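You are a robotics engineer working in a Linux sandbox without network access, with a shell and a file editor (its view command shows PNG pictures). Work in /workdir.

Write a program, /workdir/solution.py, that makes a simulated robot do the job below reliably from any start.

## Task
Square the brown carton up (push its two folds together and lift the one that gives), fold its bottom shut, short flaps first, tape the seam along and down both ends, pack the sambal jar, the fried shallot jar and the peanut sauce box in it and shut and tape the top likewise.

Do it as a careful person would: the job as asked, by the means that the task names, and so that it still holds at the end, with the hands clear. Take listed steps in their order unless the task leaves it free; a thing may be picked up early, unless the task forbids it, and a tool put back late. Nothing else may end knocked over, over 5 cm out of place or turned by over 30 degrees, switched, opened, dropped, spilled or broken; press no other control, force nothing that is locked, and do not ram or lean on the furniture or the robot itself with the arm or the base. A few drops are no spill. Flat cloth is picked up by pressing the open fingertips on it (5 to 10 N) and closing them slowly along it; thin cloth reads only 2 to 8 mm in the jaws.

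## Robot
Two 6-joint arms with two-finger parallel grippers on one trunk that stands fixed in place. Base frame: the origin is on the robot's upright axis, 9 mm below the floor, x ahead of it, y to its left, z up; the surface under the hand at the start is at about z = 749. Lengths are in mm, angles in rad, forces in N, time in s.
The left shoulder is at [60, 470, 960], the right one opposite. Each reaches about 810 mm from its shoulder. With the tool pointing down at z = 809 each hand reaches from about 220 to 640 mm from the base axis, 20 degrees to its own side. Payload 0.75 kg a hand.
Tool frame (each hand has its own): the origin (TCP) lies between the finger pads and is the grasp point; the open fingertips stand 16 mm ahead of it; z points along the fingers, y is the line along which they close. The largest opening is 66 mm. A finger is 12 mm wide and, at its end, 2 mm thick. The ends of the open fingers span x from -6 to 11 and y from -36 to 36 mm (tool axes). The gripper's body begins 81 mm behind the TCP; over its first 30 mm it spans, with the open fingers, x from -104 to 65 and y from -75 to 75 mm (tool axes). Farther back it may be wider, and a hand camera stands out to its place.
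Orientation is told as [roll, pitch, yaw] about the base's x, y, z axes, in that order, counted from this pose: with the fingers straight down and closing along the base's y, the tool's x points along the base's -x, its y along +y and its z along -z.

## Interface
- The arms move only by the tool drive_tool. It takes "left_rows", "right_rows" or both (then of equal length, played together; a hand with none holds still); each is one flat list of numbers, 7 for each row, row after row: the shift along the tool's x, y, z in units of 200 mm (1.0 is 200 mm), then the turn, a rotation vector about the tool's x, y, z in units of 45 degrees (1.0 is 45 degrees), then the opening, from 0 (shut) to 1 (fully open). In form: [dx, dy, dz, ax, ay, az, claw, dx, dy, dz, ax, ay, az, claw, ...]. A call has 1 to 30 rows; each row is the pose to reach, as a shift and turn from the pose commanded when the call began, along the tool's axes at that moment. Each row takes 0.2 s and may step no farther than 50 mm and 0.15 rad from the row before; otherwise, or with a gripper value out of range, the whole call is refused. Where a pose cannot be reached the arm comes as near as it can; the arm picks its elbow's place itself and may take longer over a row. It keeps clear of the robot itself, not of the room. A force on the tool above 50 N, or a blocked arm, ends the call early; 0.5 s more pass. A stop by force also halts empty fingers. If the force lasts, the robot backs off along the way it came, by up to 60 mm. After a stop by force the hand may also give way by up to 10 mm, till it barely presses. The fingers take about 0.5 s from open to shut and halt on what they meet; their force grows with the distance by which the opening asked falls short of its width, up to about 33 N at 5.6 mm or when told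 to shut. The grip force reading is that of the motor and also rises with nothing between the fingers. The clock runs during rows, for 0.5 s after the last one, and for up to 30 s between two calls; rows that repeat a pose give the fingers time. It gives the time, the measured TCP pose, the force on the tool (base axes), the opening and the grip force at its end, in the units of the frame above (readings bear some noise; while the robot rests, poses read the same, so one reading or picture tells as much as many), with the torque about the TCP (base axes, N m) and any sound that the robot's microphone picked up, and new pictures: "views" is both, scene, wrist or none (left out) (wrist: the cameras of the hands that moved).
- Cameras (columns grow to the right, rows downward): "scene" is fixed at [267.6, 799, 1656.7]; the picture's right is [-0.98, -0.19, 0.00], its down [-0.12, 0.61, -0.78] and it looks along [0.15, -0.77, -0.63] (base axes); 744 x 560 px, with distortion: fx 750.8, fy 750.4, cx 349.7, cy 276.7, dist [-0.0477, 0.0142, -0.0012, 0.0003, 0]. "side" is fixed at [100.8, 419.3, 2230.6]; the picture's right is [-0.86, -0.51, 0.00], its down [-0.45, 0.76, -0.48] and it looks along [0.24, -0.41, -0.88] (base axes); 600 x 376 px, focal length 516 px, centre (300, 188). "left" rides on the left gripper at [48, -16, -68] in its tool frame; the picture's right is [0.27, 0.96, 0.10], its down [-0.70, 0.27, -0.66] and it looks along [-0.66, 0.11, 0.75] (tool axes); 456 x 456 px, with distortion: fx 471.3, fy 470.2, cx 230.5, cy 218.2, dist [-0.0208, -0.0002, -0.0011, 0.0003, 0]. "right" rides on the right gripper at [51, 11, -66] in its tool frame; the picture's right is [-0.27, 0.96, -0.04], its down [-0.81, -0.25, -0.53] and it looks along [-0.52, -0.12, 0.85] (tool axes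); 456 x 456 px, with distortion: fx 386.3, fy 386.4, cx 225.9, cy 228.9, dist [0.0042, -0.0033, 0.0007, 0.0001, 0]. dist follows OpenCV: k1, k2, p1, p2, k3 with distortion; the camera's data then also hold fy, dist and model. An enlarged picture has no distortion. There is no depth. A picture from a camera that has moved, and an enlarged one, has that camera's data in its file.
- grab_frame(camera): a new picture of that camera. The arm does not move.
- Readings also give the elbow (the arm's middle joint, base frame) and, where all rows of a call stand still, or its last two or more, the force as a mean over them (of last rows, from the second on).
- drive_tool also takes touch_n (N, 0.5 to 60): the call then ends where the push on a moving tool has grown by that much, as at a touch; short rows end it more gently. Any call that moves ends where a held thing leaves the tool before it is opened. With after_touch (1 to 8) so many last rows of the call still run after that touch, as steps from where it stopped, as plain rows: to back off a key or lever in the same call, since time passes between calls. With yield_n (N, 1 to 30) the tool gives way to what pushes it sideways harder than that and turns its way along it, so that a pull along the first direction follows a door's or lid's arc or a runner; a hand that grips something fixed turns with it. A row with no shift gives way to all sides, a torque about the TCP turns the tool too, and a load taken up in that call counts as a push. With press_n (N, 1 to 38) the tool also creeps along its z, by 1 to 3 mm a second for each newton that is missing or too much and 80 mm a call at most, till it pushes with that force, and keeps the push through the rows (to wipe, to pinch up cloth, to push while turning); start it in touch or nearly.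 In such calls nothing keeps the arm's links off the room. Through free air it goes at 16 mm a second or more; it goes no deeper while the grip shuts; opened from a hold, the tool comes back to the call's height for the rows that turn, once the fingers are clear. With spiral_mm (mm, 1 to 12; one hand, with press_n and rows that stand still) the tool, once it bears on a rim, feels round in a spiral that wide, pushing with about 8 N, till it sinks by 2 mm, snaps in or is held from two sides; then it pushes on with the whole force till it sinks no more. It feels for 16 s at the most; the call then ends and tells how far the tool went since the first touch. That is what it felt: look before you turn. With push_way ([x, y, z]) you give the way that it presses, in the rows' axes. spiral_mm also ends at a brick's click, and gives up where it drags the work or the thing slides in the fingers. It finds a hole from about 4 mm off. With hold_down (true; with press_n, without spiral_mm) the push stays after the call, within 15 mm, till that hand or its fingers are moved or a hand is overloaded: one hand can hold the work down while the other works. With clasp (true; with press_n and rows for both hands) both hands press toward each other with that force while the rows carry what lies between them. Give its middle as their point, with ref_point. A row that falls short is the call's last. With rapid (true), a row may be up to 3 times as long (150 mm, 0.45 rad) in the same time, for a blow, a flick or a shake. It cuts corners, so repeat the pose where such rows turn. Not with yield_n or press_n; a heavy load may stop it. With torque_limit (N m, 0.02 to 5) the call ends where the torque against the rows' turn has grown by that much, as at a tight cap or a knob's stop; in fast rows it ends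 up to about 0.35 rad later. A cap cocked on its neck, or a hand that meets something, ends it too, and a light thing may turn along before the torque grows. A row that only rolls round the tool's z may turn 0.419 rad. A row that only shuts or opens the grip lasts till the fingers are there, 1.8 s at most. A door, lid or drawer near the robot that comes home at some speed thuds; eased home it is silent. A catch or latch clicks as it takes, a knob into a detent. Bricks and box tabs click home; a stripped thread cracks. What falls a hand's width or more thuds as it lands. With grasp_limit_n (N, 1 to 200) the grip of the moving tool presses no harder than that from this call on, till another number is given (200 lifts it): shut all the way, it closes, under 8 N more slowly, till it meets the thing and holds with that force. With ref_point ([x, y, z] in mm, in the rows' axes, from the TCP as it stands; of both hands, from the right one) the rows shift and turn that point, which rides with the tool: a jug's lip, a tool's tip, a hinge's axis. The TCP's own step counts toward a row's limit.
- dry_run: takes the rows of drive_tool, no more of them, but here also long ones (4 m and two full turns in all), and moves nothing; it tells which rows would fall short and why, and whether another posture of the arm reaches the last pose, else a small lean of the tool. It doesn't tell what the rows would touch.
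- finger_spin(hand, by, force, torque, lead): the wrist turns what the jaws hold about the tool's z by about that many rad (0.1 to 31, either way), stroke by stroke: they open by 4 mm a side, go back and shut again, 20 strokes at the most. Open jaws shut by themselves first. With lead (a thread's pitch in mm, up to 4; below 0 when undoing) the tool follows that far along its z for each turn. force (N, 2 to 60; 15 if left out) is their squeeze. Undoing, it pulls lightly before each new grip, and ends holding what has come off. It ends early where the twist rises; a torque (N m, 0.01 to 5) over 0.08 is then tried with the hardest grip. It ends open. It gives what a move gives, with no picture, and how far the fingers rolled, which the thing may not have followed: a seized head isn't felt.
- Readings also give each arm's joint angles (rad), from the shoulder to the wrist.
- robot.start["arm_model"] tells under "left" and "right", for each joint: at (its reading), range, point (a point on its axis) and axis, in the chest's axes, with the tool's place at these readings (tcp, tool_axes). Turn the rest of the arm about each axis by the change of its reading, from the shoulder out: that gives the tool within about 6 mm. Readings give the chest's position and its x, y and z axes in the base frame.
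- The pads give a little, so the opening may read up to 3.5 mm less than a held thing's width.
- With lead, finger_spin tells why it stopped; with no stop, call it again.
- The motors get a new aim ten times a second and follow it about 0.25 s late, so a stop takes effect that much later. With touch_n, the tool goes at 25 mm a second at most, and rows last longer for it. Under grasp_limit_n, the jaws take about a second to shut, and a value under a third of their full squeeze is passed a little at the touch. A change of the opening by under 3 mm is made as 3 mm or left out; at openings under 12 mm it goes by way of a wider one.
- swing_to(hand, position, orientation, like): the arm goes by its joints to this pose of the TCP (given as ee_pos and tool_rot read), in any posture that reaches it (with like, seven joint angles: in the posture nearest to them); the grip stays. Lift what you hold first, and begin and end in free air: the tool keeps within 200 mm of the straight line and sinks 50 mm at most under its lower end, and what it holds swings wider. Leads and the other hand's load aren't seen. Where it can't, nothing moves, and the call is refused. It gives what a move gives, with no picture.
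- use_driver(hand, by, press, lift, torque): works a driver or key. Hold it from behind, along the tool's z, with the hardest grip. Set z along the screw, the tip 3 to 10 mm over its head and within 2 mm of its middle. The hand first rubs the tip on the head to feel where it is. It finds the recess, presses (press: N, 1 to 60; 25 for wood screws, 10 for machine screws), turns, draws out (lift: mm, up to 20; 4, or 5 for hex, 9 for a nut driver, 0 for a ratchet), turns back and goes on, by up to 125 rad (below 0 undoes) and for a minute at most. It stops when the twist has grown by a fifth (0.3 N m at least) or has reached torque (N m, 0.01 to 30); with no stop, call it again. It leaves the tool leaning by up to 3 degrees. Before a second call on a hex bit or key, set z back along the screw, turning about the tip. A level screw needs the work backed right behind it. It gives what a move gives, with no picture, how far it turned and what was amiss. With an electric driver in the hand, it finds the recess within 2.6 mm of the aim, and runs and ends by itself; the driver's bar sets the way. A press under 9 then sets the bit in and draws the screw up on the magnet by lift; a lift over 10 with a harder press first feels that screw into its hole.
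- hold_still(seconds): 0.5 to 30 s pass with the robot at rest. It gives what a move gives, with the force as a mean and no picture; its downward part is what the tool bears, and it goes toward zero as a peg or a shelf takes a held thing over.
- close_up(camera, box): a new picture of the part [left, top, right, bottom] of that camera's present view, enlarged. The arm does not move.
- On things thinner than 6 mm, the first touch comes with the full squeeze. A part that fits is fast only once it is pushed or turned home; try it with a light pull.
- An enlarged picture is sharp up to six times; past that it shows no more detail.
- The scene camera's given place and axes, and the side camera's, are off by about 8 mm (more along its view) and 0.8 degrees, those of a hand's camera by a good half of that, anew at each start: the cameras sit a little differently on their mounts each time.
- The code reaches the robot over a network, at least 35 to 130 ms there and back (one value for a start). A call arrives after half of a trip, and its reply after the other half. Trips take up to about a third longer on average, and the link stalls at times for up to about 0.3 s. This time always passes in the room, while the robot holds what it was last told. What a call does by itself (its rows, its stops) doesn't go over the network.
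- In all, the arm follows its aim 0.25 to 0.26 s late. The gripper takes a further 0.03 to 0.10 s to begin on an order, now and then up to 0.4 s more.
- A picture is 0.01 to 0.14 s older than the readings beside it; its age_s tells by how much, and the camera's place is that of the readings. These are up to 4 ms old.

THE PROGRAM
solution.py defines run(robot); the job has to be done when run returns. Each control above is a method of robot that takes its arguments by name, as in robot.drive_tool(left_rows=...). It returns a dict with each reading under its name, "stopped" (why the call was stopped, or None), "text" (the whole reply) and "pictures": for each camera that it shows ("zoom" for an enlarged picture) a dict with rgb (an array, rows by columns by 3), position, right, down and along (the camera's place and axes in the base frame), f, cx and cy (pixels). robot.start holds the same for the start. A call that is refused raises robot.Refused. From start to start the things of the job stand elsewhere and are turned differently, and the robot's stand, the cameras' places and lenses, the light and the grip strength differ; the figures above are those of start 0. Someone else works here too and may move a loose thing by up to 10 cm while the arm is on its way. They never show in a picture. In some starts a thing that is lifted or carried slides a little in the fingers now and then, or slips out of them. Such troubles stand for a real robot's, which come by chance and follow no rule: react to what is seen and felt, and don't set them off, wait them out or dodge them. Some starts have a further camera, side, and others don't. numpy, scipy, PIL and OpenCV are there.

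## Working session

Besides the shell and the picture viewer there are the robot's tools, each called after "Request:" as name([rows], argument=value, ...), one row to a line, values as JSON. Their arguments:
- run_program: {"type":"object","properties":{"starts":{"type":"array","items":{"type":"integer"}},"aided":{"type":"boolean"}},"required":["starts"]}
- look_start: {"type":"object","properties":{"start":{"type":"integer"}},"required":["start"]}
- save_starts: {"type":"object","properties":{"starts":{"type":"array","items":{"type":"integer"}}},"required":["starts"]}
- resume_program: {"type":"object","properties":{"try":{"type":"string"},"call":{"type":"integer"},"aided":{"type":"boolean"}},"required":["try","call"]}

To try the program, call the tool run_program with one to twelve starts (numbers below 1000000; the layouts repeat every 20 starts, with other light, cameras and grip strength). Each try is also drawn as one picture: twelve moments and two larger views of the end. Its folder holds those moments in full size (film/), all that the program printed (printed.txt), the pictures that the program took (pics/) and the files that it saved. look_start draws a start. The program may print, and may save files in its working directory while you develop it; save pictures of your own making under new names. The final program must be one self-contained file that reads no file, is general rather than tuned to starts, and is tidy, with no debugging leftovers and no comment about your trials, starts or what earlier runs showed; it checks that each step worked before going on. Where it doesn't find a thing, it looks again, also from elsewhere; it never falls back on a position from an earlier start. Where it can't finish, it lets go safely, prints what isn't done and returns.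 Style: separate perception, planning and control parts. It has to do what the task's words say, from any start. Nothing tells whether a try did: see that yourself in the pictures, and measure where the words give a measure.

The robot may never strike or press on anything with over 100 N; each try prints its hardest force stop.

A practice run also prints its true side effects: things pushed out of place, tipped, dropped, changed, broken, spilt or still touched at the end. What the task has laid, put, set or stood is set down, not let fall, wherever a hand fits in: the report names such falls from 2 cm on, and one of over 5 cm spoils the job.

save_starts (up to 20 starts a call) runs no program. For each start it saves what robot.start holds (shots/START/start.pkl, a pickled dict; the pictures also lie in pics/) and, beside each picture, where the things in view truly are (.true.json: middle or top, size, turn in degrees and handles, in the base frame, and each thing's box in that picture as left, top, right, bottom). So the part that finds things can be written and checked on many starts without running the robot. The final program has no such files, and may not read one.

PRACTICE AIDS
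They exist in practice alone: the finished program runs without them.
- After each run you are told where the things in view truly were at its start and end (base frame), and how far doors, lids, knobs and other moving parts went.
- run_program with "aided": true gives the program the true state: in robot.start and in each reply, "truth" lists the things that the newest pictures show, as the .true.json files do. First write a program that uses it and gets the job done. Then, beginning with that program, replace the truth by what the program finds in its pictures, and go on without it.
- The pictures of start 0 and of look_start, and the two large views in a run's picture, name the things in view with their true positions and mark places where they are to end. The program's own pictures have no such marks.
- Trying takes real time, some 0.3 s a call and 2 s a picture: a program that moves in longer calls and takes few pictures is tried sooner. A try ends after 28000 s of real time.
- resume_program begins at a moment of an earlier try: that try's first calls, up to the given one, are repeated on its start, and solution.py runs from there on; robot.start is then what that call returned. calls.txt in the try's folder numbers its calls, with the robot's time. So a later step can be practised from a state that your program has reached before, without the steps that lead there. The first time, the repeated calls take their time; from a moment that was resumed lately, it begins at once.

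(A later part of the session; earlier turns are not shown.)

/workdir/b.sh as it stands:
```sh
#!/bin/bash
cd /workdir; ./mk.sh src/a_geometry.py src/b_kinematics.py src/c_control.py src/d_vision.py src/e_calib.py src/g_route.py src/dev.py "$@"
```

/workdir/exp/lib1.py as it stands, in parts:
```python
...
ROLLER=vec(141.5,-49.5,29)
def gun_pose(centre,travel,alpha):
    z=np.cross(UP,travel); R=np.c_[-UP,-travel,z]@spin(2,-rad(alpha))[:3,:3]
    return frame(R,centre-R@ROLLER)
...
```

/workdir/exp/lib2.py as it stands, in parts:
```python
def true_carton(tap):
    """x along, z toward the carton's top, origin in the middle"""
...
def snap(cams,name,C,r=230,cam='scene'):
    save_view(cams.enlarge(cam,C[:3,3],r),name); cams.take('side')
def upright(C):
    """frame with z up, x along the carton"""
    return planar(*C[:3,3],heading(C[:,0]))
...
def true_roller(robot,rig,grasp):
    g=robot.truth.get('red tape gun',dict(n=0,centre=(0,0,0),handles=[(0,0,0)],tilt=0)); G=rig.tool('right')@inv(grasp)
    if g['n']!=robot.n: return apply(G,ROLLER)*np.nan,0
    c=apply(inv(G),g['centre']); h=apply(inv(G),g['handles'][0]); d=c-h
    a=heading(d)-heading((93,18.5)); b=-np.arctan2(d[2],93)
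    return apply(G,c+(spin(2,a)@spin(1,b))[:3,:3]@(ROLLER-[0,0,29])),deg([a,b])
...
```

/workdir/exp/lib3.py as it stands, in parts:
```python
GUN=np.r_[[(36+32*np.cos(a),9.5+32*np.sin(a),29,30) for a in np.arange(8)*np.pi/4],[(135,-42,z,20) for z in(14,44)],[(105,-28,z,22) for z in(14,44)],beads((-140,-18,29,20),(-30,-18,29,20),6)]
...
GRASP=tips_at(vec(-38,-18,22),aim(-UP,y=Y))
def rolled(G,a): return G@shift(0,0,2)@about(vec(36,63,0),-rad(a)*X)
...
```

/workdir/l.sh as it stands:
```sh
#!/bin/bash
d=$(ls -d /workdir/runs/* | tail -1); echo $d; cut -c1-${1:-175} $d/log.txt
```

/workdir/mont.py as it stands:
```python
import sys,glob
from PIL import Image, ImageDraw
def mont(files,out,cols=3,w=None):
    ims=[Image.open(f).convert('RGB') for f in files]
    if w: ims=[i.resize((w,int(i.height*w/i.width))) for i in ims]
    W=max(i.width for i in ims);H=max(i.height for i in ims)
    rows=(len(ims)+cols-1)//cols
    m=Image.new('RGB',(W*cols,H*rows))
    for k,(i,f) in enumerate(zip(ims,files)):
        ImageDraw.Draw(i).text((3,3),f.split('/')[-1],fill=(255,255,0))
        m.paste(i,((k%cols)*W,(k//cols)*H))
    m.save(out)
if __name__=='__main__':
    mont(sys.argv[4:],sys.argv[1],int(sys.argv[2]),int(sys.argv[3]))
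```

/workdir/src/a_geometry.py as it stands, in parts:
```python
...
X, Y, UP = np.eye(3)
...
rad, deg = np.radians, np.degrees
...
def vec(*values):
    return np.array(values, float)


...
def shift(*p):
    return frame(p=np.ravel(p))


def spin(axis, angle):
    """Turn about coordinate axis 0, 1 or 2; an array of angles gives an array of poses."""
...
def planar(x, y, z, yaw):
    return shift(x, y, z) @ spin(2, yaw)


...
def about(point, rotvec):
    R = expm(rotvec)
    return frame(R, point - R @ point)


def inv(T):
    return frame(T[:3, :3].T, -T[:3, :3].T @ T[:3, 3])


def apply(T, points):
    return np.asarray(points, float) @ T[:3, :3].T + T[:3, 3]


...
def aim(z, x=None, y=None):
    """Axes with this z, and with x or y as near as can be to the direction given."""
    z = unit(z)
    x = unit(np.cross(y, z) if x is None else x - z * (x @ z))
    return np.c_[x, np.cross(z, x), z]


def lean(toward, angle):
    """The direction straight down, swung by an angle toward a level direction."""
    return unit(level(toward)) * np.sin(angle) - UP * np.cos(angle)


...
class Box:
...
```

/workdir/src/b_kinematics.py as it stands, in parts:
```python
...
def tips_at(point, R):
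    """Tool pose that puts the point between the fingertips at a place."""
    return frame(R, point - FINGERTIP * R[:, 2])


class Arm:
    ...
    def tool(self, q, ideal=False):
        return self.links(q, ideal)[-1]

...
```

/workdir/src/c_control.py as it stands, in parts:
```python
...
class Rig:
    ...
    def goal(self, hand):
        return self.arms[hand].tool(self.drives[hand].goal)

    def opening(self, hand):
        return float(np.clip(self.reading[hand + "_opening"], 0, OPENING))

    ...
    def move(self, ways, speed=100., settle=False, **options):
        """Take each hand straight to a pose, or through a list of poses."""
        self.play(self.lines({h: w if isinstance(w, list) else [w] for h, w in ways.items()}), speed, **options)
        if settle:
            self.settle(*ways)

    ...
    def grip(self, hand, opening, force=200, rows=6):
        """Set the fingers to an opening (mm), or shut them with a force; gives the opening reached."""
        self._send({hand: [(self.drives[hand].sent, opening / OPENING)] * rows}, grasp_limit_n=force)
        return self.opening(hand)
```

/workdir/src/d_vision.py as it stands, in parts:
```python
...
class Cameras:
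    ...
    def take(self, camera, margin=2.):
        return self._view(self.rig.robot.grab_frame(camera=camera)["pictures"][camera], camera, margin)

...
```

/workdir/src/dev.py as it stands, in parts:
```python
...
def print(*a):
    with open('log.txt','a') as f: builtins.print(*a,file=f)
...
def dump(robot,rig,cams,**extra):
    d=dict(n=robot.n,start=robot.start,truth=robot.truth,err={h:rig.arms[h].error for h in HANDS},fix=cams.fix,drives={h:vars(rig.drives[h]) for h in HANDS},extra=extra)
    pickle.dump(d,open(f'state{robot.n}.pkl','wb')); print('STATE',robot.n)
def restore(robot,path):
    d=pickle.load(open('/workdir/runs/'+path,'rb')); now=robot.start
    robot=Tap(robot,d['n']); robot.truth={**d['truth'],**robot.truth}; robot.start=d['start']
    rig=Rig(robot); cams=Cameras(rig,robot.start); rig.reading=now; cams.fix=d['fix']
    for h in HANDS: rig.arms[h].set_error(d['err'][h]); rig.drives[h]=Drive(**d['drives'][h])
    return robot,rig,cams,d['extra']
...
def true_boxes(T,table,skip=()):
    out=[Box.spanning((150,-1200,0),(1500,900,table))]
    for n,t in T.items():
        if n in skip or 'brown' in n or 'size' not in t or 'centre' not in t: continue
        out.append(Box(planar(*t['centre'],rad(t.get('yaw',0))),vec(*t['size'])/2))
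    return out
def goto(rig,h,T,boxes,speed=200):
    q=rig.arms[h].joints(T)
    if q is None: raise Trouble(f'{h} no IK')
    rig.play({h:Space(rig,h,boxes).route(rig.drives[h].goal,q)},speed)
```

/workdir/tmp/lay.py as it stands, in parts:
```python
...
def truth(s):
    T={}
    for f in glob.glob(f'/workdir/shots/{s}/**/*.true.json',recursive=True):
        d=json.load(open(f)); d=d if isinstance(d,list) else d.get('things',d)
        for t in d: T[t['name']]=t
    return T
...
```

```bash
cd /workdir && ./l.sh | sed 's/bb=90 fb=90 lb=90 rb=90//'; d=$(ls -d runs/* | tail -1); python3 mont.py tmp/m.png 2 600 $d/a0.png $d/a1.png $d/a2.png $d/a3.png
```

```text
/workdir/runs/041_start11
[236] start: C[418.  -54.  866.7] yaw -66 tilt 180  bt=1 ft=1 lw=90 
[241] steady: C[417.8 -54.  866.7] yaw -66 tilt 180  bt=0 ft=1 lw=90 |l e[-0.6  0.3 -4.3]|r e[ 1.8  0.6 -1.9]
  !! 244 ['heard: rip, rip']
[245] s220 a-45: C[417.8 -54.  866.7] yaw -66 tilt 180  bt=0 ft=1 lw=90 
        want [-52.6   0.   63.6] true [-48.    3.2  60.4] rigid [-55.8   1.1  53.3] twist [3.9 0.5] rip
  !! 246 ['heard: rip, rip']
[246] s265 a-55: C[417.8 -54.  866.7] yaw -66 tilt 180  bt=0 ft=1 lw=90 
        want [-97.6   0.   63.6] true [-91.5   3.   60.1] rigid [-101.7    1.2   47.3] twist [5.6 0.5] rip
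STATE 246
[247] s272 a-55: C[417.8 -54.  866.7] yaw -66 tilt 180  bt=0 ft=1 lw=90 
        want [-104.5    0.    63.6] true [-94.2   2.2  60.4] rigid [-105.    0.   48.] twist [5.5 0.4] 
[248] s281 a-55: C[417.8 -54.  866.7] yaw -66 tilt 180  bt=0 ft=1 lw=90 
        want [-112.4    0.    59.7] true [-98.3   4.7  62. ] rigid [-103.7    3.3   55.9] twist [3.  0.4] 
[249] s290 a-55: C[417.8 -54.  866.7] yaw -66 tilt 180  bt=0 ft=1 lw=90 
        want [-115.6    0.    51.5] true [-99.7   7.7  60.2] rigid [-101.8    5.5   57.7] twist [1.5 0.6] 
[250] s310 a-55: C[417.8 -54.  866.7] yaw -66 tilt 180  bt=0 ft=1 lw=90 
        want [-115.6    0.    31.5] true [-92.2   9.2  60.7] rigid [-97.4   8.6  54.6] twist [2.8 0.1] 
[251] s335 a-55: C[417.8 -54.  866.7] yaw -66 tilt 180  bt=0 ft=1 lw=90 
        want [-115.6    0.     6.5] true [-77.6   9.5  59.9] rigid [-97.5   9.6  32. ] twist [10.8  0.4] rip
STATE 253
[254] s335 a-45: C[417.7 -54.  866.7] yaw -66 tilt 180  bt=0 ft=1 lw=90 
        want [-115.6    0.     6.5] true [-59.3  16.6  60.4] rigid [-85.7  15.6  33.8] twist [12.   0.9] rip
rip
[255] s335 a-40: C[417.7 -54.  866.7] yaw -66 tilt 180  bt=0 ft=1 lw=90 
        want [-115.6    0.     6.5] true [-57.2  16.3  60.9] rigid [-85.6  16.3  36.8] twist [12.   0.6] 
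None
[256] s335 a-35: C[417.7 -54.  866.7] yaw -66 tilt 180  bt=0 ft=1 lw=90 
        want [-115.6    0.     6.5] true [-55.8  18.9  60.2] rigid [-86.   16.9  39.4] twist [11.7  1.2] 
None
[257] s335 a-30: C[417.7 -54.  866.7] yaw -66 tilt 180  bt=0 ft=1 lw=90 
        want [-115.6    0.     6.5] true [-52.8  17.9  61.5] rigid [-86.5  17.7  42.3] twist [12.3  0.6] 
None
[258] s335 a-25: C[417.7 -54.  866.7] yaw -66 tilt 180  bt=0 ft=1 lw=90 
        want [-115.6    0.     6.5] true [-50.3  17.9  62.3] rigid [-86.8  18.8  45.7] twist [12.7  0.3] 
None
[259] s335 a-20: C[417.7 -54.  866.7] yaw -66 tilt 180  bt=0 ft=1 lw=90 
        want [-115.6    0.     6.5] true [-50.5  18.3  61.6] rigid [-86.9  20.8  49.2] twist [12.3 -0.2] 
None
STATE 261
[262] s335 a-30: C[417.7 -54.  866.7] yaw -66 tilt 180  bt=0 ft=1 lw=90 
        want [-115.6    0.     6.5] true [-69.2  13.9  61.3] rigid [-119.2   12.5   30.6] twist [18.8  1.1] 
[263] s335 a-30: C[417.7 -54.  866.7] yaw -66 tilt 180  bt=0 ft=1 lw=90 
        want [-115.6    0.     6.5] true [-95.6  13.8  62.4] rigid [-147.6   12.3   30. ] twist [19.3  1.1] 
None
['sambal jar', 'fried shallot jar', 'peanut sauce box', 'checked tea towel', 'carton leaflet', 'red tape gun']
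STATE 265
```

View /workdir/tmp/m.png

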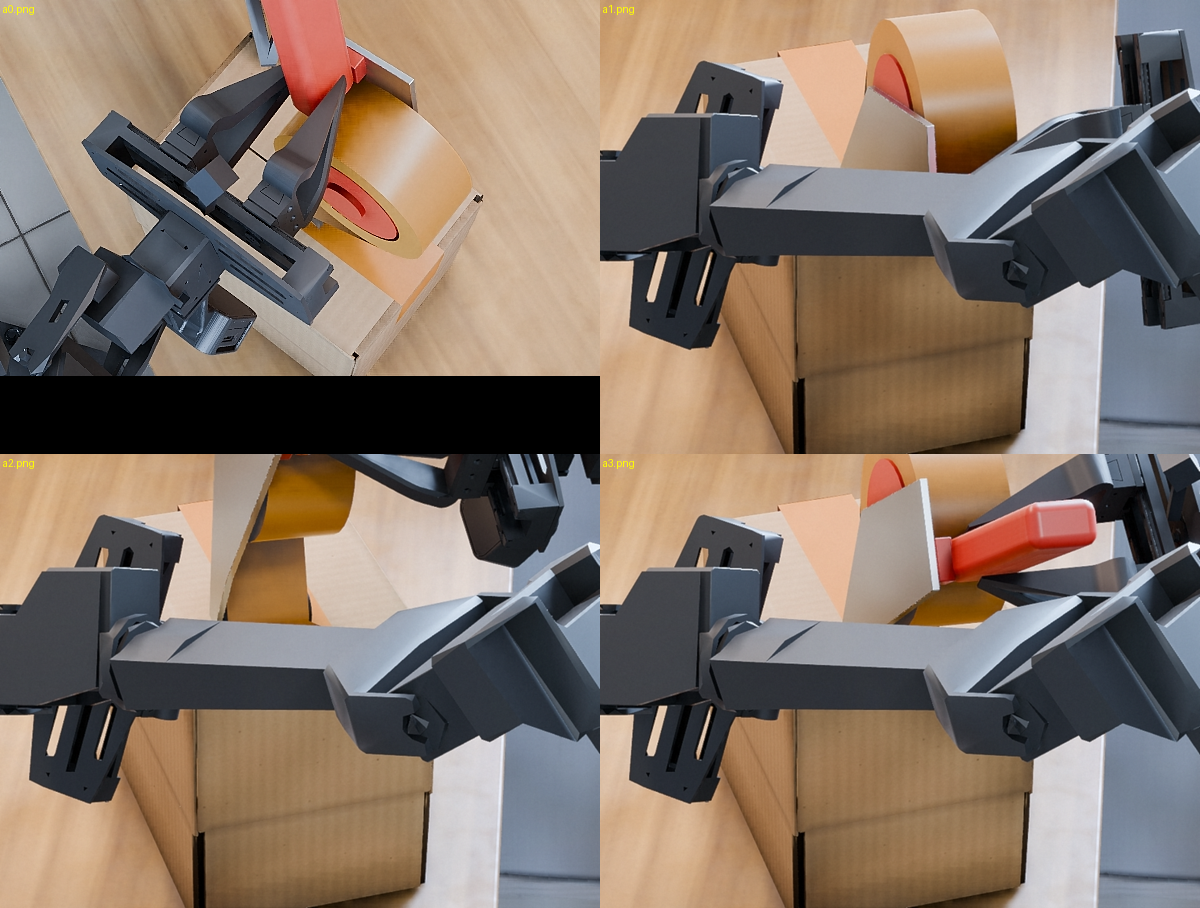

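```bash
cd /workdir && cat >> exp/lib3.py <<'E'
def gun_to(robot,rig,U,keys,F,speed=30):
    """keys: (u,z,alpha); F=(fu,fz)"""
    rig.drives['right'].point=apply(inv(GRASP),ROLLER)
    rig.move({'right':[gun_pose(apply(U,(a,0,z)),-U[:3,0],al)@GRASP for a,z,al in keys]},speed,push={'right':U[:3,:3]@vec(F[0],0,F[1])})
    C=true_carton(robot); r,tw=true_roller(robot,rig,GRASP); V=inv(upright(C))
    print(f'[{robot.n}]',keys[-1],F,'true',apply(V,r),'rigid',apply(V@rig.tool('right')@inv(GRASP),ROLLER),'twist',tw,'C',apply(inv(U),C[:3,3]),rig.reading.get('heard'),rig.opening('right'))
E
cat > exp/e29.py <<'E'
def run(robot):
    robot,rig,cams,x=restore(robot,'041_start11/state246.pkl'); table=x['blank'][2,3]; cams.take('side'); U=x['U']; u=U[:3,0]
    R=lambda k,F: gun_to(robot,rig,U,[k],F)
    R((-115,64,-55),(-1,-3)); R((-132,63,-55),(-1,0)); R((-130,47,-55),(0,0)); R((-116,47,-55),(3,0)); R((-116,30,-55),(3,-1)); R((-116,4,-55),(3,-1))
    snap(cams,'a1',shift(-100*u+30*UP)@U,110); dump(robot,rig,cams,**x)
    for a in(-45,-40,-35,-30,-25,-20): R((-116,4,a),(4,0))
    snap(cams,'a2',shift(-100*u+30*UP)@U,110); dump(robot,rig,cams,**x)
    R((-135,4,-30),(0,0)); R((-165,4,-30),(0,0)); snap(cams,'a3',shift(-100*u+30*UP)@U,110); R((-165,100,-30),(0,0)); snap(cams,'a0',shift(-100*u+30*UP)@U,110); print([k for k in robot.truth if 'brown' not in k]); dump(robot,rig,cams,**x)
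E
./b.sh exp/lib1.py exp/lib2.py exp/lib3.py exp/e29.py; python3 tmp/mock.py
```

```text
mock ok
```

Request:
resume_program(try="041_start11", call=246, aided=true)

```text
start 11: the program ran to its end; ended at 587 s after 24 calls; force stops 0; side effects: carton back bottom is still touched; tape gun is still touched; picture: runs/042_start11/film.png
truly, at the start (base frame, mm): brown carton middle [401.0, -71.0, 749.0], turned -68.0 degrees; sambal jar middle [391.0, 219.0, 785.0], turned -80.0 degrees; brown carton inside top [362.0, -87.0, 821.0], turned -68.0 degrees; fried shallot jar middle [372.0, 146.0, 785.0], turned -81.0 degrees; peanut sauce box middle [507.0, 186.0, 768.0], turned 49.0 degrees; brown carton left bottom flap middle [316.0, -73.0, 756.0], turned to 0.0 degrees (shut 90.0, open 0.0); brown carton front bottom flap middle [324.0, -102.0, 749.0], turned to 0.0 degrees (shut 90.0, open 0.0); brown carton left top flap middle [464.0, -13.0, 756.0], turned to 0.0 degrees (shut 90.0, open 0.0); brown carton left wall middle [390.0, -43.0, 756.0], turned to 2.0 degrees (shut 90.0, open 0.0); brown carton back bottom flap middle [376.0, -232.0, 758.0], turned to 0.0 degrees (shut 90.0, open 0.0); brown carton front top flap middle [479.0, -40.0, 749.0], turned to 0.0 degrees (shut 90.0, open 0.0); brown carton back wall middle [453.0, -201.0, 758.0], turned to 178.0 degrees (shut 90.0, open 0.0); brown carton back top flap middle [531.0, -170.0, 758.0], turned to 0.0 degrees (shut 90.0, open 0.0)
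truly, at the end (base frame, mm): brown carton middle [352.0, -83.0, 867.0], turned -66.0 degrees; sambal jar middle [386.0, 420.0, 785.0], turned -80.0 degrees; brown carton inside top [418.0, -54.0, 909.0], turned -66.0 degrees; fried shallot jar middle [310.0, 422.0, 785.0], turned -81.0 degrees; peanut sauce box middle [470.0, 403.0, 768.0], turned 0.0 degrees; red tape gun middle [339.0, 127.0, 1103.0], turned -66.0 degrees; brown carton left bottom flap middle [391.0, 6.0, 911.0], turned to 89.9 degrees (shut 90.0, open 0.0); brown carton back bottom flap middle [451.0, -40.0, 915.0], turned to 90.3 degrees (shut 90.0, open 0.0); brown carton left wall middle [377.0, 39.0, 867.0], turned to 89.9 degrees (shut 90.0, open 0.0); brown carton back wall middle [483.0, -25.0, 867.0], turned to 90.1 degrees (shut 90.0, open 0.0); brown carton front bottom flap middle [385.0, -69.0, 915.0], turned to 90.3 degrees (shut 90.0, open 0.0); brown carton left top flap middle [377.0, 39.0, 787.0], turned to -0.0 degrees (shut 90.0, open 0.0); brown carton right bottom flap middle [445.0, -115.0, 911.0], turned to 89.9 degrees (shut 90.0, open 0.0); brown carton back top flap middle [483.0, -25.0, 783.0], turned to 0.5 degrees (shut 90.0, open 0.0); brown carton right wall middle [459.0, -147.0, 867.0], turned to 89.9 degrees (shut 90.0, open 0.0); brown carton front top flap middle [352.0, -83.0, 783.0], turned to 0.7 degrees (shut 90.0, open 0.0)
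truly, parts that move: brown carton left bottom flap turns from 90 (shut) to 0 (open) degrees: 0 at the start, 0 to 90 on the way, 89.9 at the end; brown carton front bottom flap turns from 90 (shut) to 0 (open) degrees: 0 at the start, 0 to 90.3 on the way, 90.3 at the end; brown carton left top flap turns from 90 (shut) to 0 (open) degrees: 0 at the start, 0 to 0 on the way, -0 at the end; brown carton left wall turns from 90 (shut) to 0 (open) degrees: 2 at the start, 2 to 89.9 on the way, 89.9 at the end; brown carton back bottom flap turns from 90 (shut) to 0 (open) degrees: 0 at the start, 0 to 90.3 on the way, 90.3 at the end; brown carton front top flap turns from 90 (shut) to 0 (open) degrees: 0 at the start, 0 to 0.7 on the way, 0.7 at the end; brown carton back wall turns from 90 (shut) to 0 (open) degrees: 178 at the start, 90.1 to 178 on the way, 90.1 at the end; brown carton back top flap turns from 90 (shut) to 0 (open) degrees: 0 at the start, 0 to 0.7 on the way, 0.5 at the end
```

```bash
cd /workdir && ./l.sh; d=$(ls -d runs/* | tail -1); python3 mont.py tmp/m.png 2 520 $d/a1.png $d/a2.png $d/a3.png $d/a0.png
```

```text
/workdir/runs/042_start11
  !! 246 ['heard: rip, rip']
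[248] (-115, 64, -55) (-1, -3) true [-127.1   -1.3   44.4] rigid [-122.6   -5.    49.7] twist [-1.7  1. ] C [-0.1 -0.2  0.1] None 21.8
[249] (-132, 63, -55) (-1, 0) true [-142.7    0.5   53.9] rigid [-137.    -1.7   60.1] twist [-2.2  0.6] C [-0.1 -0.2  0.1] None 21.8
[250] (-130, 47, -55) (0, 0) true [-140.5    0.3   31.9] rigid [-131.6   -2.6   41. ] twist [-3.5  0.7] C [-0.1 -0.2  0.1] None 22.0
[251] (-116, 47, -55) (3, 0) true [-117.8    7.3   35.7] rigid [-107.2    4.7   45.8] twist [-4.1  0.8] C [-0.1 -0.2  0.1] None 22.2
[252] (-116, 30, -55) (3, -1) true [-116.8    7.3   15.1] rigid [-107.2    4.8   25.3] twist [-4.   0.7] C [-0.1 -0.2  0.1] None 22.2
[253] (-116, 4, -55) (3, -1) true [-116.2    5.4  -14.1] rigid [-106.1    3.3   -3.8] twist [-4.1  0.5] C [-0.1 -0.2  0.1] None 22.4
STATE 255
[256] (-116, 4, -45) (4, 0) true [-117.4    6.9   -8.5] rigid [-103.4    3.9    2.4] twist [-5.2  0.7] C [-0.1 -0.2  0.1] None 22.4
  !! 257 ['heard: snap']
[257] (-116, 4, -40) (4, 0) true [-118.1    8.2   -6.7] rigid [-103.8    4.5    2.7] twist [-4.9  1. ] C [-0.1 -0.2  0.1] snap 22.4
[258] (-116, 4, -35) (4, 0) true [-120.1    9.7   -5.2] rigid [-104.6    4.5    3.4] twist [-5.2  1.4] C [-0.1 -0.2  0.1] None 22.6
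[259] (-116, 4, -30) (4, 0) true [-121.8    7.8   -0.4] rigid [-105.9    4.3    6.8] twist [-5.   0.9] C [-0.1 -0.2  0.1] None 22.6
[260] (-116, 4, -25) (4, 0) true [-127.4    8.     2.4] rigid [-107.4    4.9    8.5] twist [-6.1  0.7] C [-0.1 -0.2  0.1] None 22.6
[261] (-116, 4, -20) (4, 0) true [-129.4    5.9    5.7] rigid [-108.6    5.3   10.3] twist [-6.2 -0. ] C [-0.1 -0.2  0.1] None 22.8
STATE 263
[264] (-135, 4, -30) (0, 0) true [-154.8    1.5   -9.2] rigid [-133.7   -0.5   -1.1] twist [-6.7  0.5] C [-0.1 -0.2  0.1] None 22.8
[265] (-165, 4, -30) (0, 0) true [-181.8   -0.6   -9. ] rigid [-162.5   -1.5   -1.4] twist [-6.   0.2] C [-0.1 -0.2  0.1] None 22.8
[268] (-165, 100, -30) (0, 0) true [-184.5   -0.    86.9] rigid [-164.6   -0.4   95. ] twist [-6.2  0.2] C [-0.1 -0.2  0.1] None 22.8
['sambal jar', 'fried shallot jar', 'peanut sauce box', 'checked tea towel', 'carton leaflet', 'red tape gun']
STATE 270
```

View /workdir/tmp/m.png

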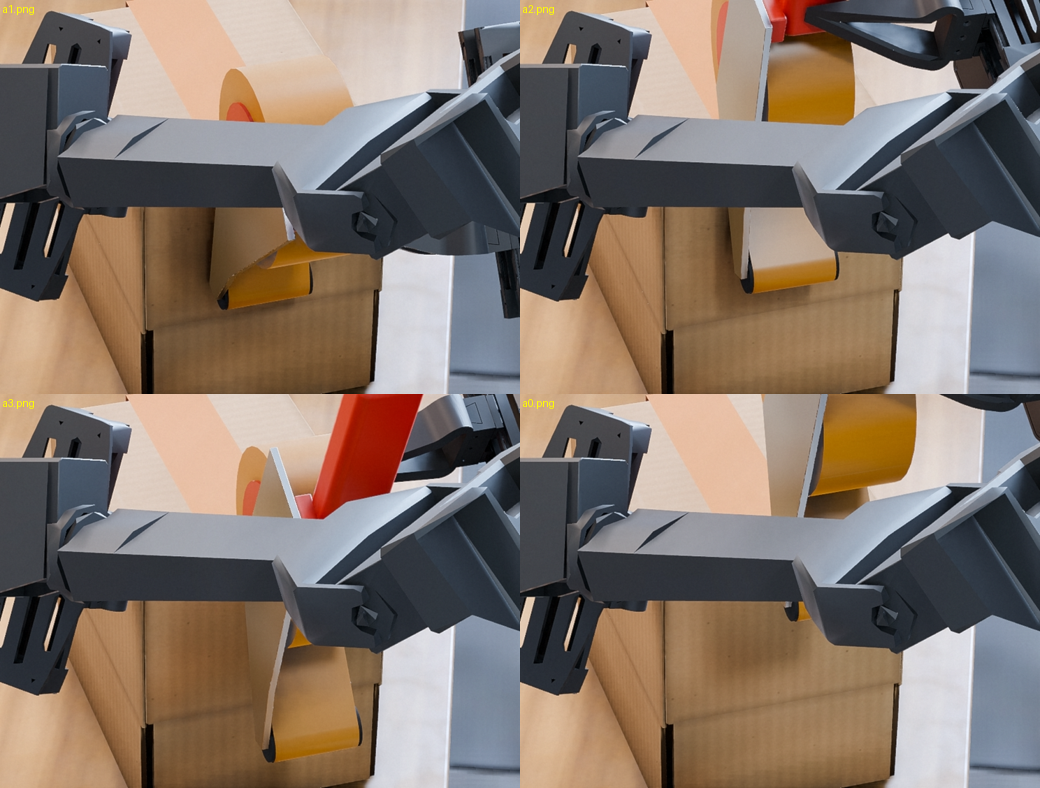

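```bash
cd /workdir
cat > exp/e30.py <<'E'
def run(robot):
    robot,rig,cams,x=restore(robot,'042_start11/state255.pkl'); table=x['blank'][2,3]; cams.take('side'); U=x['U']; u=U[:3,0]
    R=lambda k,F: gun_to(robot,rig,U,[k],F,20)
    R((-116,30,-55),(3,1)); R((-116,30,-55),(6,0)); R((-116,0,-55),(6,0)); R((-116,10,-70),(3,0)); R((-116,35,-70),(3,1)); R((-116,5,-70),(3,0))
    for z in (40,50,56,62): R((-116,z,-60),(2.5,0))
    for z in (56,48,40,25,8): R((-116,z,-60),(2.5,0))
    snap(cams,'a1',shift(-100*u+30*UP)@U,110); dump(robot,rig,cams,**x)
E
./b.sh exp/lib1.py exp/lib2.py exp/lib3.py exp/e30.py; python3 tmp/mock.py
```

```text
mock ok
```

Request:
resume_program(try="042_start11", call=255, aided=true)

```text
start 11: the program ran to its end; ended at 599 s after 18 calls; force stops 0; side effects: carton back bottom is still touched; tape gun is still touched; picture: runs/043_start11/film.png
truly, at the start (base frame, mm): brown carton middle [401.0, -71.0, 749.0], turned -68.0 degrees; sambal jar middle [391.0, 219.0, 785.0], turned -80.0 degrees; brown carton inside top [362.0, -87.0, 821.0], turned -68.0 degrees; fried shallot jar middle [372.0, 146.0, 785.0], turned -81.0 degrees; peanut sauce box middle [507.0, 186.0, 768.0], turned 49.0 degrees; brown carton left bottom flap middle [316.0, -73.0, 756.0], turned to 0.0 degrees (shut 90.0, open 0.0); brown carton front bottom flap middle [324.0, -102.0, 749.0], turned to 0.0 degrees (shut 90.0, open 0.0); brown carton left top flap middle [464.0, -13.0, 756.0], turned to 0.0 degrees (shut 90.0, open 0.0); brown carton left wall middle [390.0, -43.0, 756.0], turned to 2.0 degrees (shut 90.0, open 0.0); brown carton back bottom flap middle [376.0, -232.0, 758.0], turned to 0.0 degrees (shut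 90.0, open 0.0); brown carton front top flap middle [479.0, -40.0, 749.0], turned to 0.0 degrees (shut 90.0, open 0.0); brown carton back wall middle [453.0, -201.0, 758.0], turned to 178.0 degrees (shut 90.0, open 0.0); brown carton back top flap middle [531.0, -170.0, 758.0], turned to 0.0 degrees (shut 90.0, open 0.0)
truly, at the end (base frame, mm): brown carton middle [352.0, -83.0, 867.0], turned -66.0 degrees; sambal jar middle [386.0, 420.0, 785.0], turned -80.0 degrees; brown carton inside top [418.0, -54.0, 909.0], turned -66.0 degrees; fried shallot jar middle [310.0, 422.0, 785.0], turned -81.0 degrees; peanut sauce box middle [470.0, 403.0, 768.0], turned 0.0 degrees; red tape gun middle [348.0, 134.0, 973.0], turned -68.0 degrees; brown carton left bottom flap middle [391.0, 6.0, 911.0], turned to 89.9 degrees (shut 90.0, open 0.0); brown carton back bottom flap middle [451.0, -40.0, 915.0], turned to 90.3 degrees (shut 90.0, open 0.0); brown carton left wall middle [377.0, 39.0, 867.0], turned to 89.8 degrees (shut 90.0, open 0.0); brown carton back wall middle [483.0, -25.0, 867.0], turned to 90.2 degrees (shut 90.0, open 0.0); brown carton front bottom flap middle [385.0, -69.0, 915.0], turned to 90.2 degrees (shut 90.0, open 0.0); brown carton left top flap middle [377.0, 39.0, 787.0], turned to -0.0 degrees (shut 90.0, open 0.0); brown carton right bottom flap middle [445.0, -115.0, 911.0], turned to 89.9 degrees (shut 90.0, open 0.0); brown carton back top flap middle [483.0, -25.0, 783.0], turned to 0.5 degrees (shut 90.0, open 0.0); brown carton right wall middle [459.0, -147.0, 867.0], turned to 89.8 degrees (shut 90.0, open 0.0); brown carton front top flap middle [352.0, -83.0, 783.0], turned to 0.7 degrees (shut 90.0, open 0.0)
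truly, parts that move: brown carton left bottom flap turns from 90 (shut) to 0 (open) degrees: 0 at the start, 0 to 90 on the way, 89.9 at the end; brown carton front bottom flap turns from 90 (shut) to 0 (open) degrees: 0 at the start, 0 to 90.3 on the way, 90.2 at the end; brown carton left top flap turns from 90 (shut) to 0 (open) degrees: 0 at the start, 0 to 0 on the way, -0 at the end; brown carton left wall turns from 90 (shut) to 0 (open) degrees: 2 at the start, 2 to 89.9 on the way, 89.8 at the end; brown carton back bottom flap turns from 90 (shut) to 0 (open) degrees: 0 at the start, 0 to 90.3 on the way, 90.3 at the end; brown carton front top flap turns from 90 (shut) to 0 (open) degrees: 0 at the start, 0 to 0.7 on the way, 0.7 at the end; brown carton back wall turns from 90 (shut) to 0 (open) degrees: 178 at the start, 90.1 to 178 on the way, 90.2 at the end; brown carton back top flap turns from 90 (shut) to 0 (open) degrees: 0 at the start, 0 to 0.5 on the way, 0.5 at the end
```

```bash
cd /workdir && ./l.sh | sed 's/C \[[^]]*\]//'
```

```text
/workdir/runs/043_start11
[257] (-116, 30, -55) (3, 1) true [-117.2    9.3   17. ] rigid [-104.8    4.7   29.5] twist [-4.9  1.3]  None 22.4
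[258] (-116, 30, -55) (6, 0) true [-115.4   12.4   15.2] rigid [-98.9   9.2  32.7] twist [-7.2  0.9]  rip 23.2
[259] (-116, 0, -55) (6, 0) true [-117.4   12.5  -20.6] rigid [-96.2   7.4   0.9] twist [-9.  1.]  rip 23.6
[260] (-116, 10, -70) (3, 0) true [-117.9    8.8  -20.6] rigid [-100.     6.5    8.9] twist [-10.2   0.5]  None 23.8
[261] (-116, 35, -70) (3, 1) true [-116.6   10.7    9.5] rigid [-100.2    6.7   38.1] twist [-9.8  0.9]  None 23.8
[262] (-116, 5, -70) (3, 0) true [-117.     9.2  -27.5] rigid [-100.4    6.     1.3] twist [-10.    0.8]  None 23.8
[263] (-116, 40, -60) (2.5, 0) true [-120.6    8.4   10.1] rigid [-99.6   5.9  35.4] twist [-9.7  0.4]  None 23.8
[264] (-116, 50, -60) (2.5, 0) true [-122.3    9.5   24. ] rigid [-100.     7.5   49.5] twist [-10.    0.3]  None 23.8
[265] (-116, 56, -60) (2.5, 0) true [-122.3    9.5   27. ] rigid [-99.8   7.3  53.3] twist [-10.3   0.5]  None 23.8
[266] (-116, 62, -60) (2.5, 0) true [-122.3    9.5   34. ] rigid [-99.6   7.4  59.7] twist [-10.1   0.4]  None 23.8
[267] (-116, 56, -60) (2.5, 0) true [-120.4   11.9   25.9] rigid [-99.3   7.   51.3] twist [-9.8  1.2]  None 23.6
[268] (-116, 48, -60) (2.5, 0) true [-121.6   11.9   20.2] rigid [-100.5    7.7   45.5] twist [-9.9  1. ]  None 23.6
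[269] (-116, 40, -60) (2.5, 0) true [-120.4   11.9   12.9] rigid [-99.4   7.3  37.3] twist [-9.6  1.1]  None 23.6
[270] (-116, 25, -60) (2.5, 0) true [-120.4    9.8   -2.6] rigid [-99.3   6.8  22.8] twist [-9.9  0.5]  None 23.6
[271] (-116, 8, -60) (2.5, 0) true [-119.8   10.3  -20.2] rigid [-98.6   6.5   4.8] twist [-9.8  0.8]  None 23.6
STATE 273
```

```bash
cd /workdir && d=runs/043_start11; ls $d/film | tail -2; python3 - <<'E'
import cv2
im=cv2.imread('/workdir/runs/043_start11/film.png'); print(im.shape)
E
python3 mont.py tmp/m.png 2 700 $d/a1.png $d/film/$(ls $d/film | tail -1)
```

```text
10_599s.png
11_599s.png
(1000, 1280, 3)
```

View /workdir/tmp/m.png

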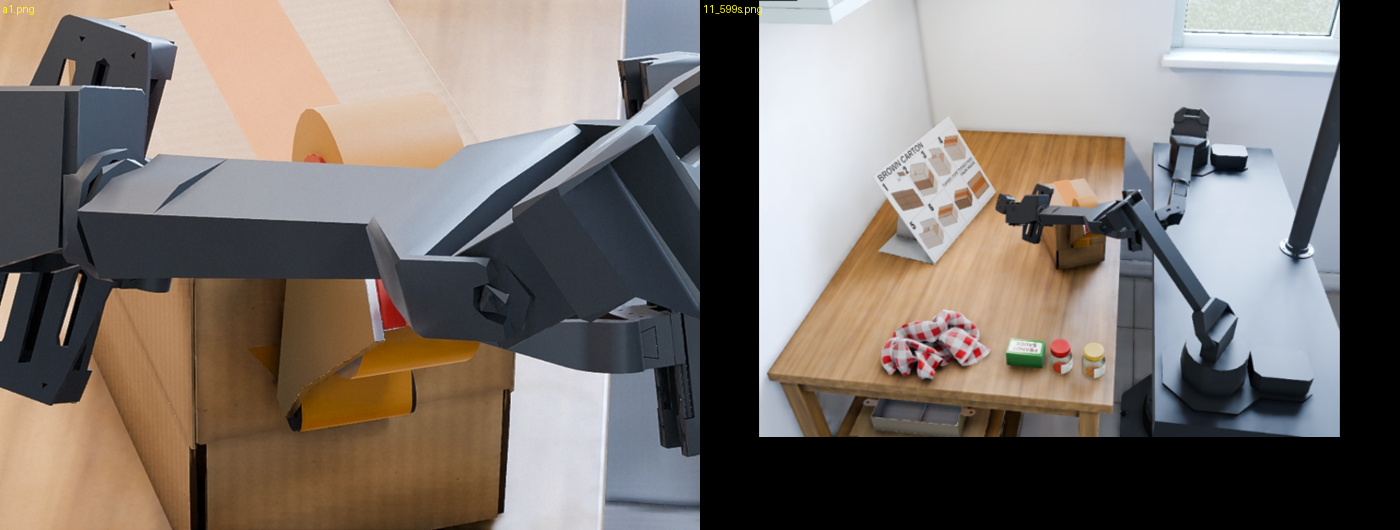

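```bash
cd /workdir
cat > exp/e31.py <<'E'
def run(robot):
    global GRASP
    robot,rig,cams,x=restore(robot,'042_start11/state270.pkl'); table=x['blank'][2,3]; cams.take('side'); U=x['U']; u=U[:3,0]; G=x['G']; h='right'
    boxes=true_boxes(robot.truth,table,('red tape gun',))+[Box(U,vec(104,74,52))]
    def R(k,F):
        gun_to(robot,rig,U,[k],F,30); print('      M',round(float(np.dot(rig.reading['right_moment'],rig.tool(h)[:3,2])),2),np.round(rig.reading['right_wrist_force']@U[:3,:3],1))
    def put():
        goto(rig,h,shift(0,0,170)@rolled(G,90)@GRASP@spin(2,rad(-60)) if not tilt else shift(0,0,170)@rolled(G,80)@about(GRASP[:3,3],rad(50)*UP)@GRASP,boxes,150)
        rig.move({h:[shift(0,0,60)@rolled(G,80)@GRASP]+[rolled(G,a)@GRASP for a in(60,40,20,0)]+[G@GRASP]},70)
        rig.drives[h].load=(0.,(0,0,0)); rig.drives[h].held=None; rig.grip(h,42); rig.move({h:rig.goal(h)@shift(0,0,-70)}); cams.take('scene')
        g=robot.truth['red tape gun']; print('put',g['centre'],g['yaw'],g['tilt']); return planar(*g['centre'][:2],table,rad(g['yaw'])) if g['tilt']<20 else G
    tilt=0
    for i,(gx,gz,t) in enumerate(((-42,12,0),(-42,4,0),(-30,10,15))):
        G=put(); tilt=t; GRASP=tips_at(vec(gx,-18,gz),aim(lean(X,rad(tilt)),y=Y)); print('GRASP',gx,gz,tilt)
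        rig.move({h:G@GRASP@shift(0,0,-70)},settle=True); rig.move({h:G@GRASP},50); rig.grip(h,0,200)
        rig.drives[h].load=(.4,apply(inv(GRASP),(25,0,29))); rig.drives[h].held=np.c_[apply(inv(GRASP),GUN[:,:3]),GUN[:,3]]
        rig.move({h:[rolled(G,a)@GRASP for a in(0,20,40,60)]+[shift(0,0,60)@rolled(G,80)@GRASP,shift(0,0,170)@rolled(G,80)@about(GRASP[:3,3],rad(50)*UP)@GRASP]},80); cams.take('side')
        z=40-22*i; al=-52
        goto(rig,h,gun_pose(apply(U,(-135,0,130)),-u,-25)@GRASP,boxes,150); R((-135,z,al+8),(0,0)); R((-116,z,al),(0,0))
        for f in(2,4,6,9,12): R((-116,z,al),(f,0))
        R((-130,z,al),(0,0)); rig.move({h:gun_pose(apply(U,(-145,0,130)),-u,-25)@GRASP})
E
./b.sh exp/lib1.py exp/lib2.py exp/lib3.py exp/e31.py; python3 tmp/mock.py
```

```text
MOCK FAIL Trouble('a way of the right hand is out of its reach') [('      M', -0.0, array([-0.5, -0.1,  0.4]))]
[(1237, 'R((-130,z,al),(0,0)); rig.move({h:gun_pose(apply(U,(-145,0,130)),-u,-25)@GRASP})'), (1222, "gun_to(robot,rig,U,[k],F,30); print('      M',round(float(np.dot(rig.reading['right_moment'],rig.tool(h)[:3,2]")]
```

```bash
cd /workdir && sed -i 's/R((-130,z,al),(0,0));/R((-128,z,al+8),(0,0));/' exp/e31.py && ./b.sh exp/lib1.py exp/lib2.py exp/lib3.py exp/e31.py; python3 tmp/mock.py
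```

```text
mock ok
```

Request:
resume_program(try="042_start11", call=270, aided=true)

```text
start 11: the program ran to its end; ended at 763 s after 70 calls; force stops 0; side effects: carton back bottom is still touched; tape gun is still touched; picture: runs/044_start11/film.png
truly, at the start (base frame, mm): brown carton middle [401.0, -71.0, 749.0], turned -68.0 degrees; sambal jar middle [391.0, 219.0, 785.0], turned -80.0 degrees; brown carton inside top [362.0, -87.0, 821.0], turned -68.0 degrees; fried shallot jar middle [372.0, 146.0, 785.0], turned -81.0 degrees; peanut sauce box middle [507.0, 186.0, 768.0], turned 49.0 degrees; brown carton left bottom flap middle [316.0, -73.0, 756.0], turned to 0.0 degrees (shut 90.0, open 0.0); brown carton front bottom flap middle [324.0, -102.0, 749.0], turned to 0.0 degrees (shut 90.0, open 0.0); brown carton left top flap middle [464.0, -13.0, 756.0], turned to 0.0 degrees (shut 90.0, open 0.0); brown carton left wall middle [390.0, -43.0, 756.0], turned to 2.0 degrees (shut 90.0, open 0.0); brown carton back bottom flap middle [376.0, -232.0, 758.0], turned to 0.0 degrees (shut 90.0, open 0.0); brown carton front top flap middle [479.0, -40.0, 749.0], turned to 0.0 degrees (shut 90.0, open 0.0); brown carton back wall middle [453.0, -201.0, 758.0], turned to 178.0 degrees (shut 90.0, open 0.0); brown carton back top flap middle [531.0, -170.0, 758.0], turned to 0.0 degrees (shut 90.0, open 0.0)
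truly, at the end (base frame, mm): brown carton middle [357.0, -90.0, 867.0], turned -64.0 degrees; sambal jar middle [386.0, 420.0, 785.0], turned -80.0 degrees; brown carton inside top [421.0, -58.0, 909.0], turned -64.0 degrees; fried shallot jar middle [310.0, 422.0, 785.0], turned -81.0 degrees; peanut sauce box middle [470.0, 403.0, 768.0], turned 0.0 degrees; red tape gun middle [350.0, 99.0, 1136.0], turned -75.0 degrees; brown carton left bottom flap middle [392.0, 2.0, 911.0], turned to 89.7 degrees (shut 90.0, open 0.0); brown carton back bottom flap middle [454.0, -42.0, 915.0], turned to 90.0 degrees (shut 90.0, open 0.0); brown carton left wall middle [376.0, 34.0, 867.0], turned to 89.8 degrees (shut 90.0, open 0.0); brown carton back wall middle [486.0, -26.0, 867.0], turned to 90.2 degrees (shut 90.0, open 0.0); brown carton front bottom flap middle [389.0, -74.0, 915.0], turned to 89.9 degrees (shut 90.0, open 0.0); brown carton left top flap middle [376.0, 34.0, 787.0], turned to -0.0 degrees (shut 90.0, open 0.0); brown carton right bottom flap middle [451.0, -117.0, 911.0], turned to 89.7 degrees (shut 90.0, open 0.0); brown carton back top flap middle [486.0, -26.0, 783.0], turned to -0.6 degrees (shut 90.0, open 0.0); brown carton right wall middle [467.0, -149.0, 867.0], turned to 89.8 degrees (shut 90.0, open 0.0); brown carton front top flap middle [358.0, -89.0, 783.0], turned to 0.7 degrees (shut 90.0, open 0.0)
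truly, parts that move: brown carton left bottom flap turns from 90 (shut) to 0 (open) degrees: 0 at the start, 0 to 90 on the way, 89.7 at the end; brown carton front bottom flap turns from 90 (shut) to 0 (open) degrees: 0 at the start, 0 to 90.3 on the way, 89.9 at the end; brown carton left top flap turns from 90 (shut) to 0 (open) degrees: 0 at the start, 0 to 0 on the way, -0 at the end; brown carton left wall turns from 90 (shut) to 0 (open) degrees: 2 at the start, 2 to 89.9 on the way, 89.8 at the end; brown carton back bottom flap turns from 90 (shut) to 0 (open) degrees: 0 at the start, 0 to 90.3 on the way, 90 at the end; brown carton front top flap turns from 90 (shut) to 0 (open) degrees: 0 at the start, 0 to 0.7 on the way, 0.7 at the end; brown carton back wall turns from 90 (shut) to 0 (open) degrees: 178 at the start, 90.1 to 178 on the way, 90.2 at the end; brown carton back top flap turns from 90 (shut) to 0 (open) degrees: 0 at the start, -0.6 to 0.5 on the way, -0.6 at the end
```

```bash
cd /workdir && ./l.sh | sed 's/C \[[^]]*\]//' | awk '/^      M/{printf "%s\n",$0;next}{printf "\n%s",$0}' | grep -v '^$' | tr -s ' '
```

```text
/workdir/runs/044_start11
put [521.0, -504.0, 777.0] -2.0 0
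GRASP -42 12 0
[285] (-135, 40, -44) (0, 0) true [-133.8 1.9 34.5] rigid [-133.4 1. 36.7] twist [-0. 0.4] None 21.8 M 0.32 [ 18.4 -10.7 -3.6]
[286] (-116, 40, -52) (0, 0) true [-117.1 1.6 31.9] rigid [-114.7 -0.2 35.3] twist [-0.9 0.7] None 21.8 M 0.45 [ 9.2 -4.6 -2.2]
[287] (-116, 40, -52) (2, 0) true [-115.7 0.6 30.2] rigid [-112.7 -0.9 35.2] twist [-1.3 0.6] None 21.8 M 0.58 [ 0.4 -2. -2.1]
[288] (-116, 40, -52) (4, 0) true [-115.4 3.3 27.3] rigid [-108.1 1. 36. ] twist [-3.1 0.8] None 22.2 M 0.87 [ 4.7 -5.9 -1.2]
[289] (-116, 40, -52) (6, 0) true [-116.5 10.1 18.5] rigid [-98.3 5.4 37.3] twist [-7.5 1.3] None 23.2 M 0.87 [-9.2 2.3 -0.5]
[290] (-116, 40, -52) (9, 0) true [-115.8 16.8 9.7] rigid [-84.3 11. 39.7] twist [-13. 1.5] rip 24.8 M 1.18 [-1. -2.1 -1.2]
 !! 291 ['heard: snap']
[291] (-116, 40, -52) (12, 0) true [-115.8 17.4 8.2] rigid [-80.9 10.6 42.9] twist [-14.7 1.7] snap 25.2 M 1.23 [-12.4 1.4 -0.8]
[292] (-128, 40, -44) (0, 0) true [-165.1 8.5 10.8] rigid [-122.6 2.9 37.8] twist [-14.9 1.8] None 25.4 M 0.08 [-19.5 12.4 -6.7]
put [530.0, -504.0, 777.0] -2.0 0
GRASP -42 4 0
[308] (-135, 18, -44) (0, 0) true [-136.1 12.6 11.7] rigid [-133.5 0.6 13.6] twist [-0.6 3.5] None 21.8 M 0.5 [ 18. -11.1 -3.3]
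[309] (-116, 18, -52) (0, 0) true [-118.3 10.1 9.3] rigid [-115.3 0.4 12.9] twist [-1.1 2.9] None 21.8 M 0.47 [ 6.8 -3.6 -1.1]
[310] (-116, 18, -52) (2, 0) true [-117.5 8.9 8.1] rigid [-114. -0.8 11.3] twist [-1.2 2.9] None 21.8 M 0.65 [-8.3 3.8 -3. ]
[311] (-116, 18, -52) (4, 0) true [-114.8 6. 5.1] rigid [-107.5 1.7 13.3] twist [-2.9 1.3] None 22.2 M 0.82 [ 1. -2.1 -2. ]
[312] (-116, 18, -52) (6, 0) true [-116.3 9. -2.5] rigid [-99.6 5.7 14.4] twist [-6.8 1. ] None 23.2 M 0.94 [ 7.7 -6.7 -1.8]
[313] (-116, 18, -52) (9, 0) true [-117.2 13.6 -12.6] rigid [-85.8 10.5 16.5] twist [-12.7 0.6] None 24.6 M 1.13 [ 3.9 -5.2 -3.7]
[314] (-116, 18, -52) (12, 0) true [-116.5 16.1 -14.7] rigid [-81.2 11. 18.3] twist [-14.4 0.9] None 25.2 M 1.32 [-13.5 3.5 -2.4]
[315] (-128, 18, -44) (0, 0) true [-165.6 4.1 -11.2] rigid [-122.9 1.7 14. ] twist [-14.6 0.6] None 25.2 M 0.2 [-20.9 14.5 -5.9]
put [537.0, -508.0, 777.0] -3.0 0
GRASP -30 10 15
[332] (-135, -4, -44) (0, 0) true [-137.2 5.8 -11.6] rigid [-133. 1.2 -9.3] twist [-1. 1.5] None 21.8 M 0.39 [ 21.3 -11.8 -3.9]
[333] (-116, -4, -52) (0, 0) true [-117.6 4.8 -22.8] rigid [-114.7 -0.2 -20. ] twist [-0.8 1.4] None 21.8 M 0.22 [-13.6 8.8 -7. ]
[334] (-116, -4, -52) (2, 0) true [-117.2 5.2 -27.2] rigid [-113.2 -0.7 -23.2] twist [-1.2 1.6] None 21.8 M 0.51 [-24.1 14. -8.5]
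[335] (-116, -4, -52) (4, 0) true [-116.6 2.5 -28.3] rigid [-108.6 -0.7 -20.8] twist [-3. 0.8] None 22.4 M 0.62 [-25. 11.3 -8.8]
[336] (-116, -4, -52) (6, 0) true [-117.4 5.7 -23.8] rigid [-104.1 3.5 -11.8] twist [-5.3 0.5] None 22.8 M 0.84 [-14.1 6.7 -5.1]
[337] (-116, -4, -52) (9, 0) true [-118.5 3.3 -34.1] rigid [-92.2 7.7 -11.2] twist [-10.6 -1.7] None 24.0 M 0.88 [-11.7 2.7 -6.1]
[338] (-116, -4, -52) (12, 0) true [-118.5 4.2 -28.5] rigid [-89.3 8.8 -2.7] twist [-12. -2.4] None 24.6 M 1.03 [ 5.8 -10.4 -4.5]
[339] (-128, -4, -44) (0, 0) true [-163.5 -1.3 -27.6] rigid [-128.8 4.5 -8.3] twist [-12. -2.5] None 24.6 M 0.13 [-26.2 16.5 -6.8]
```

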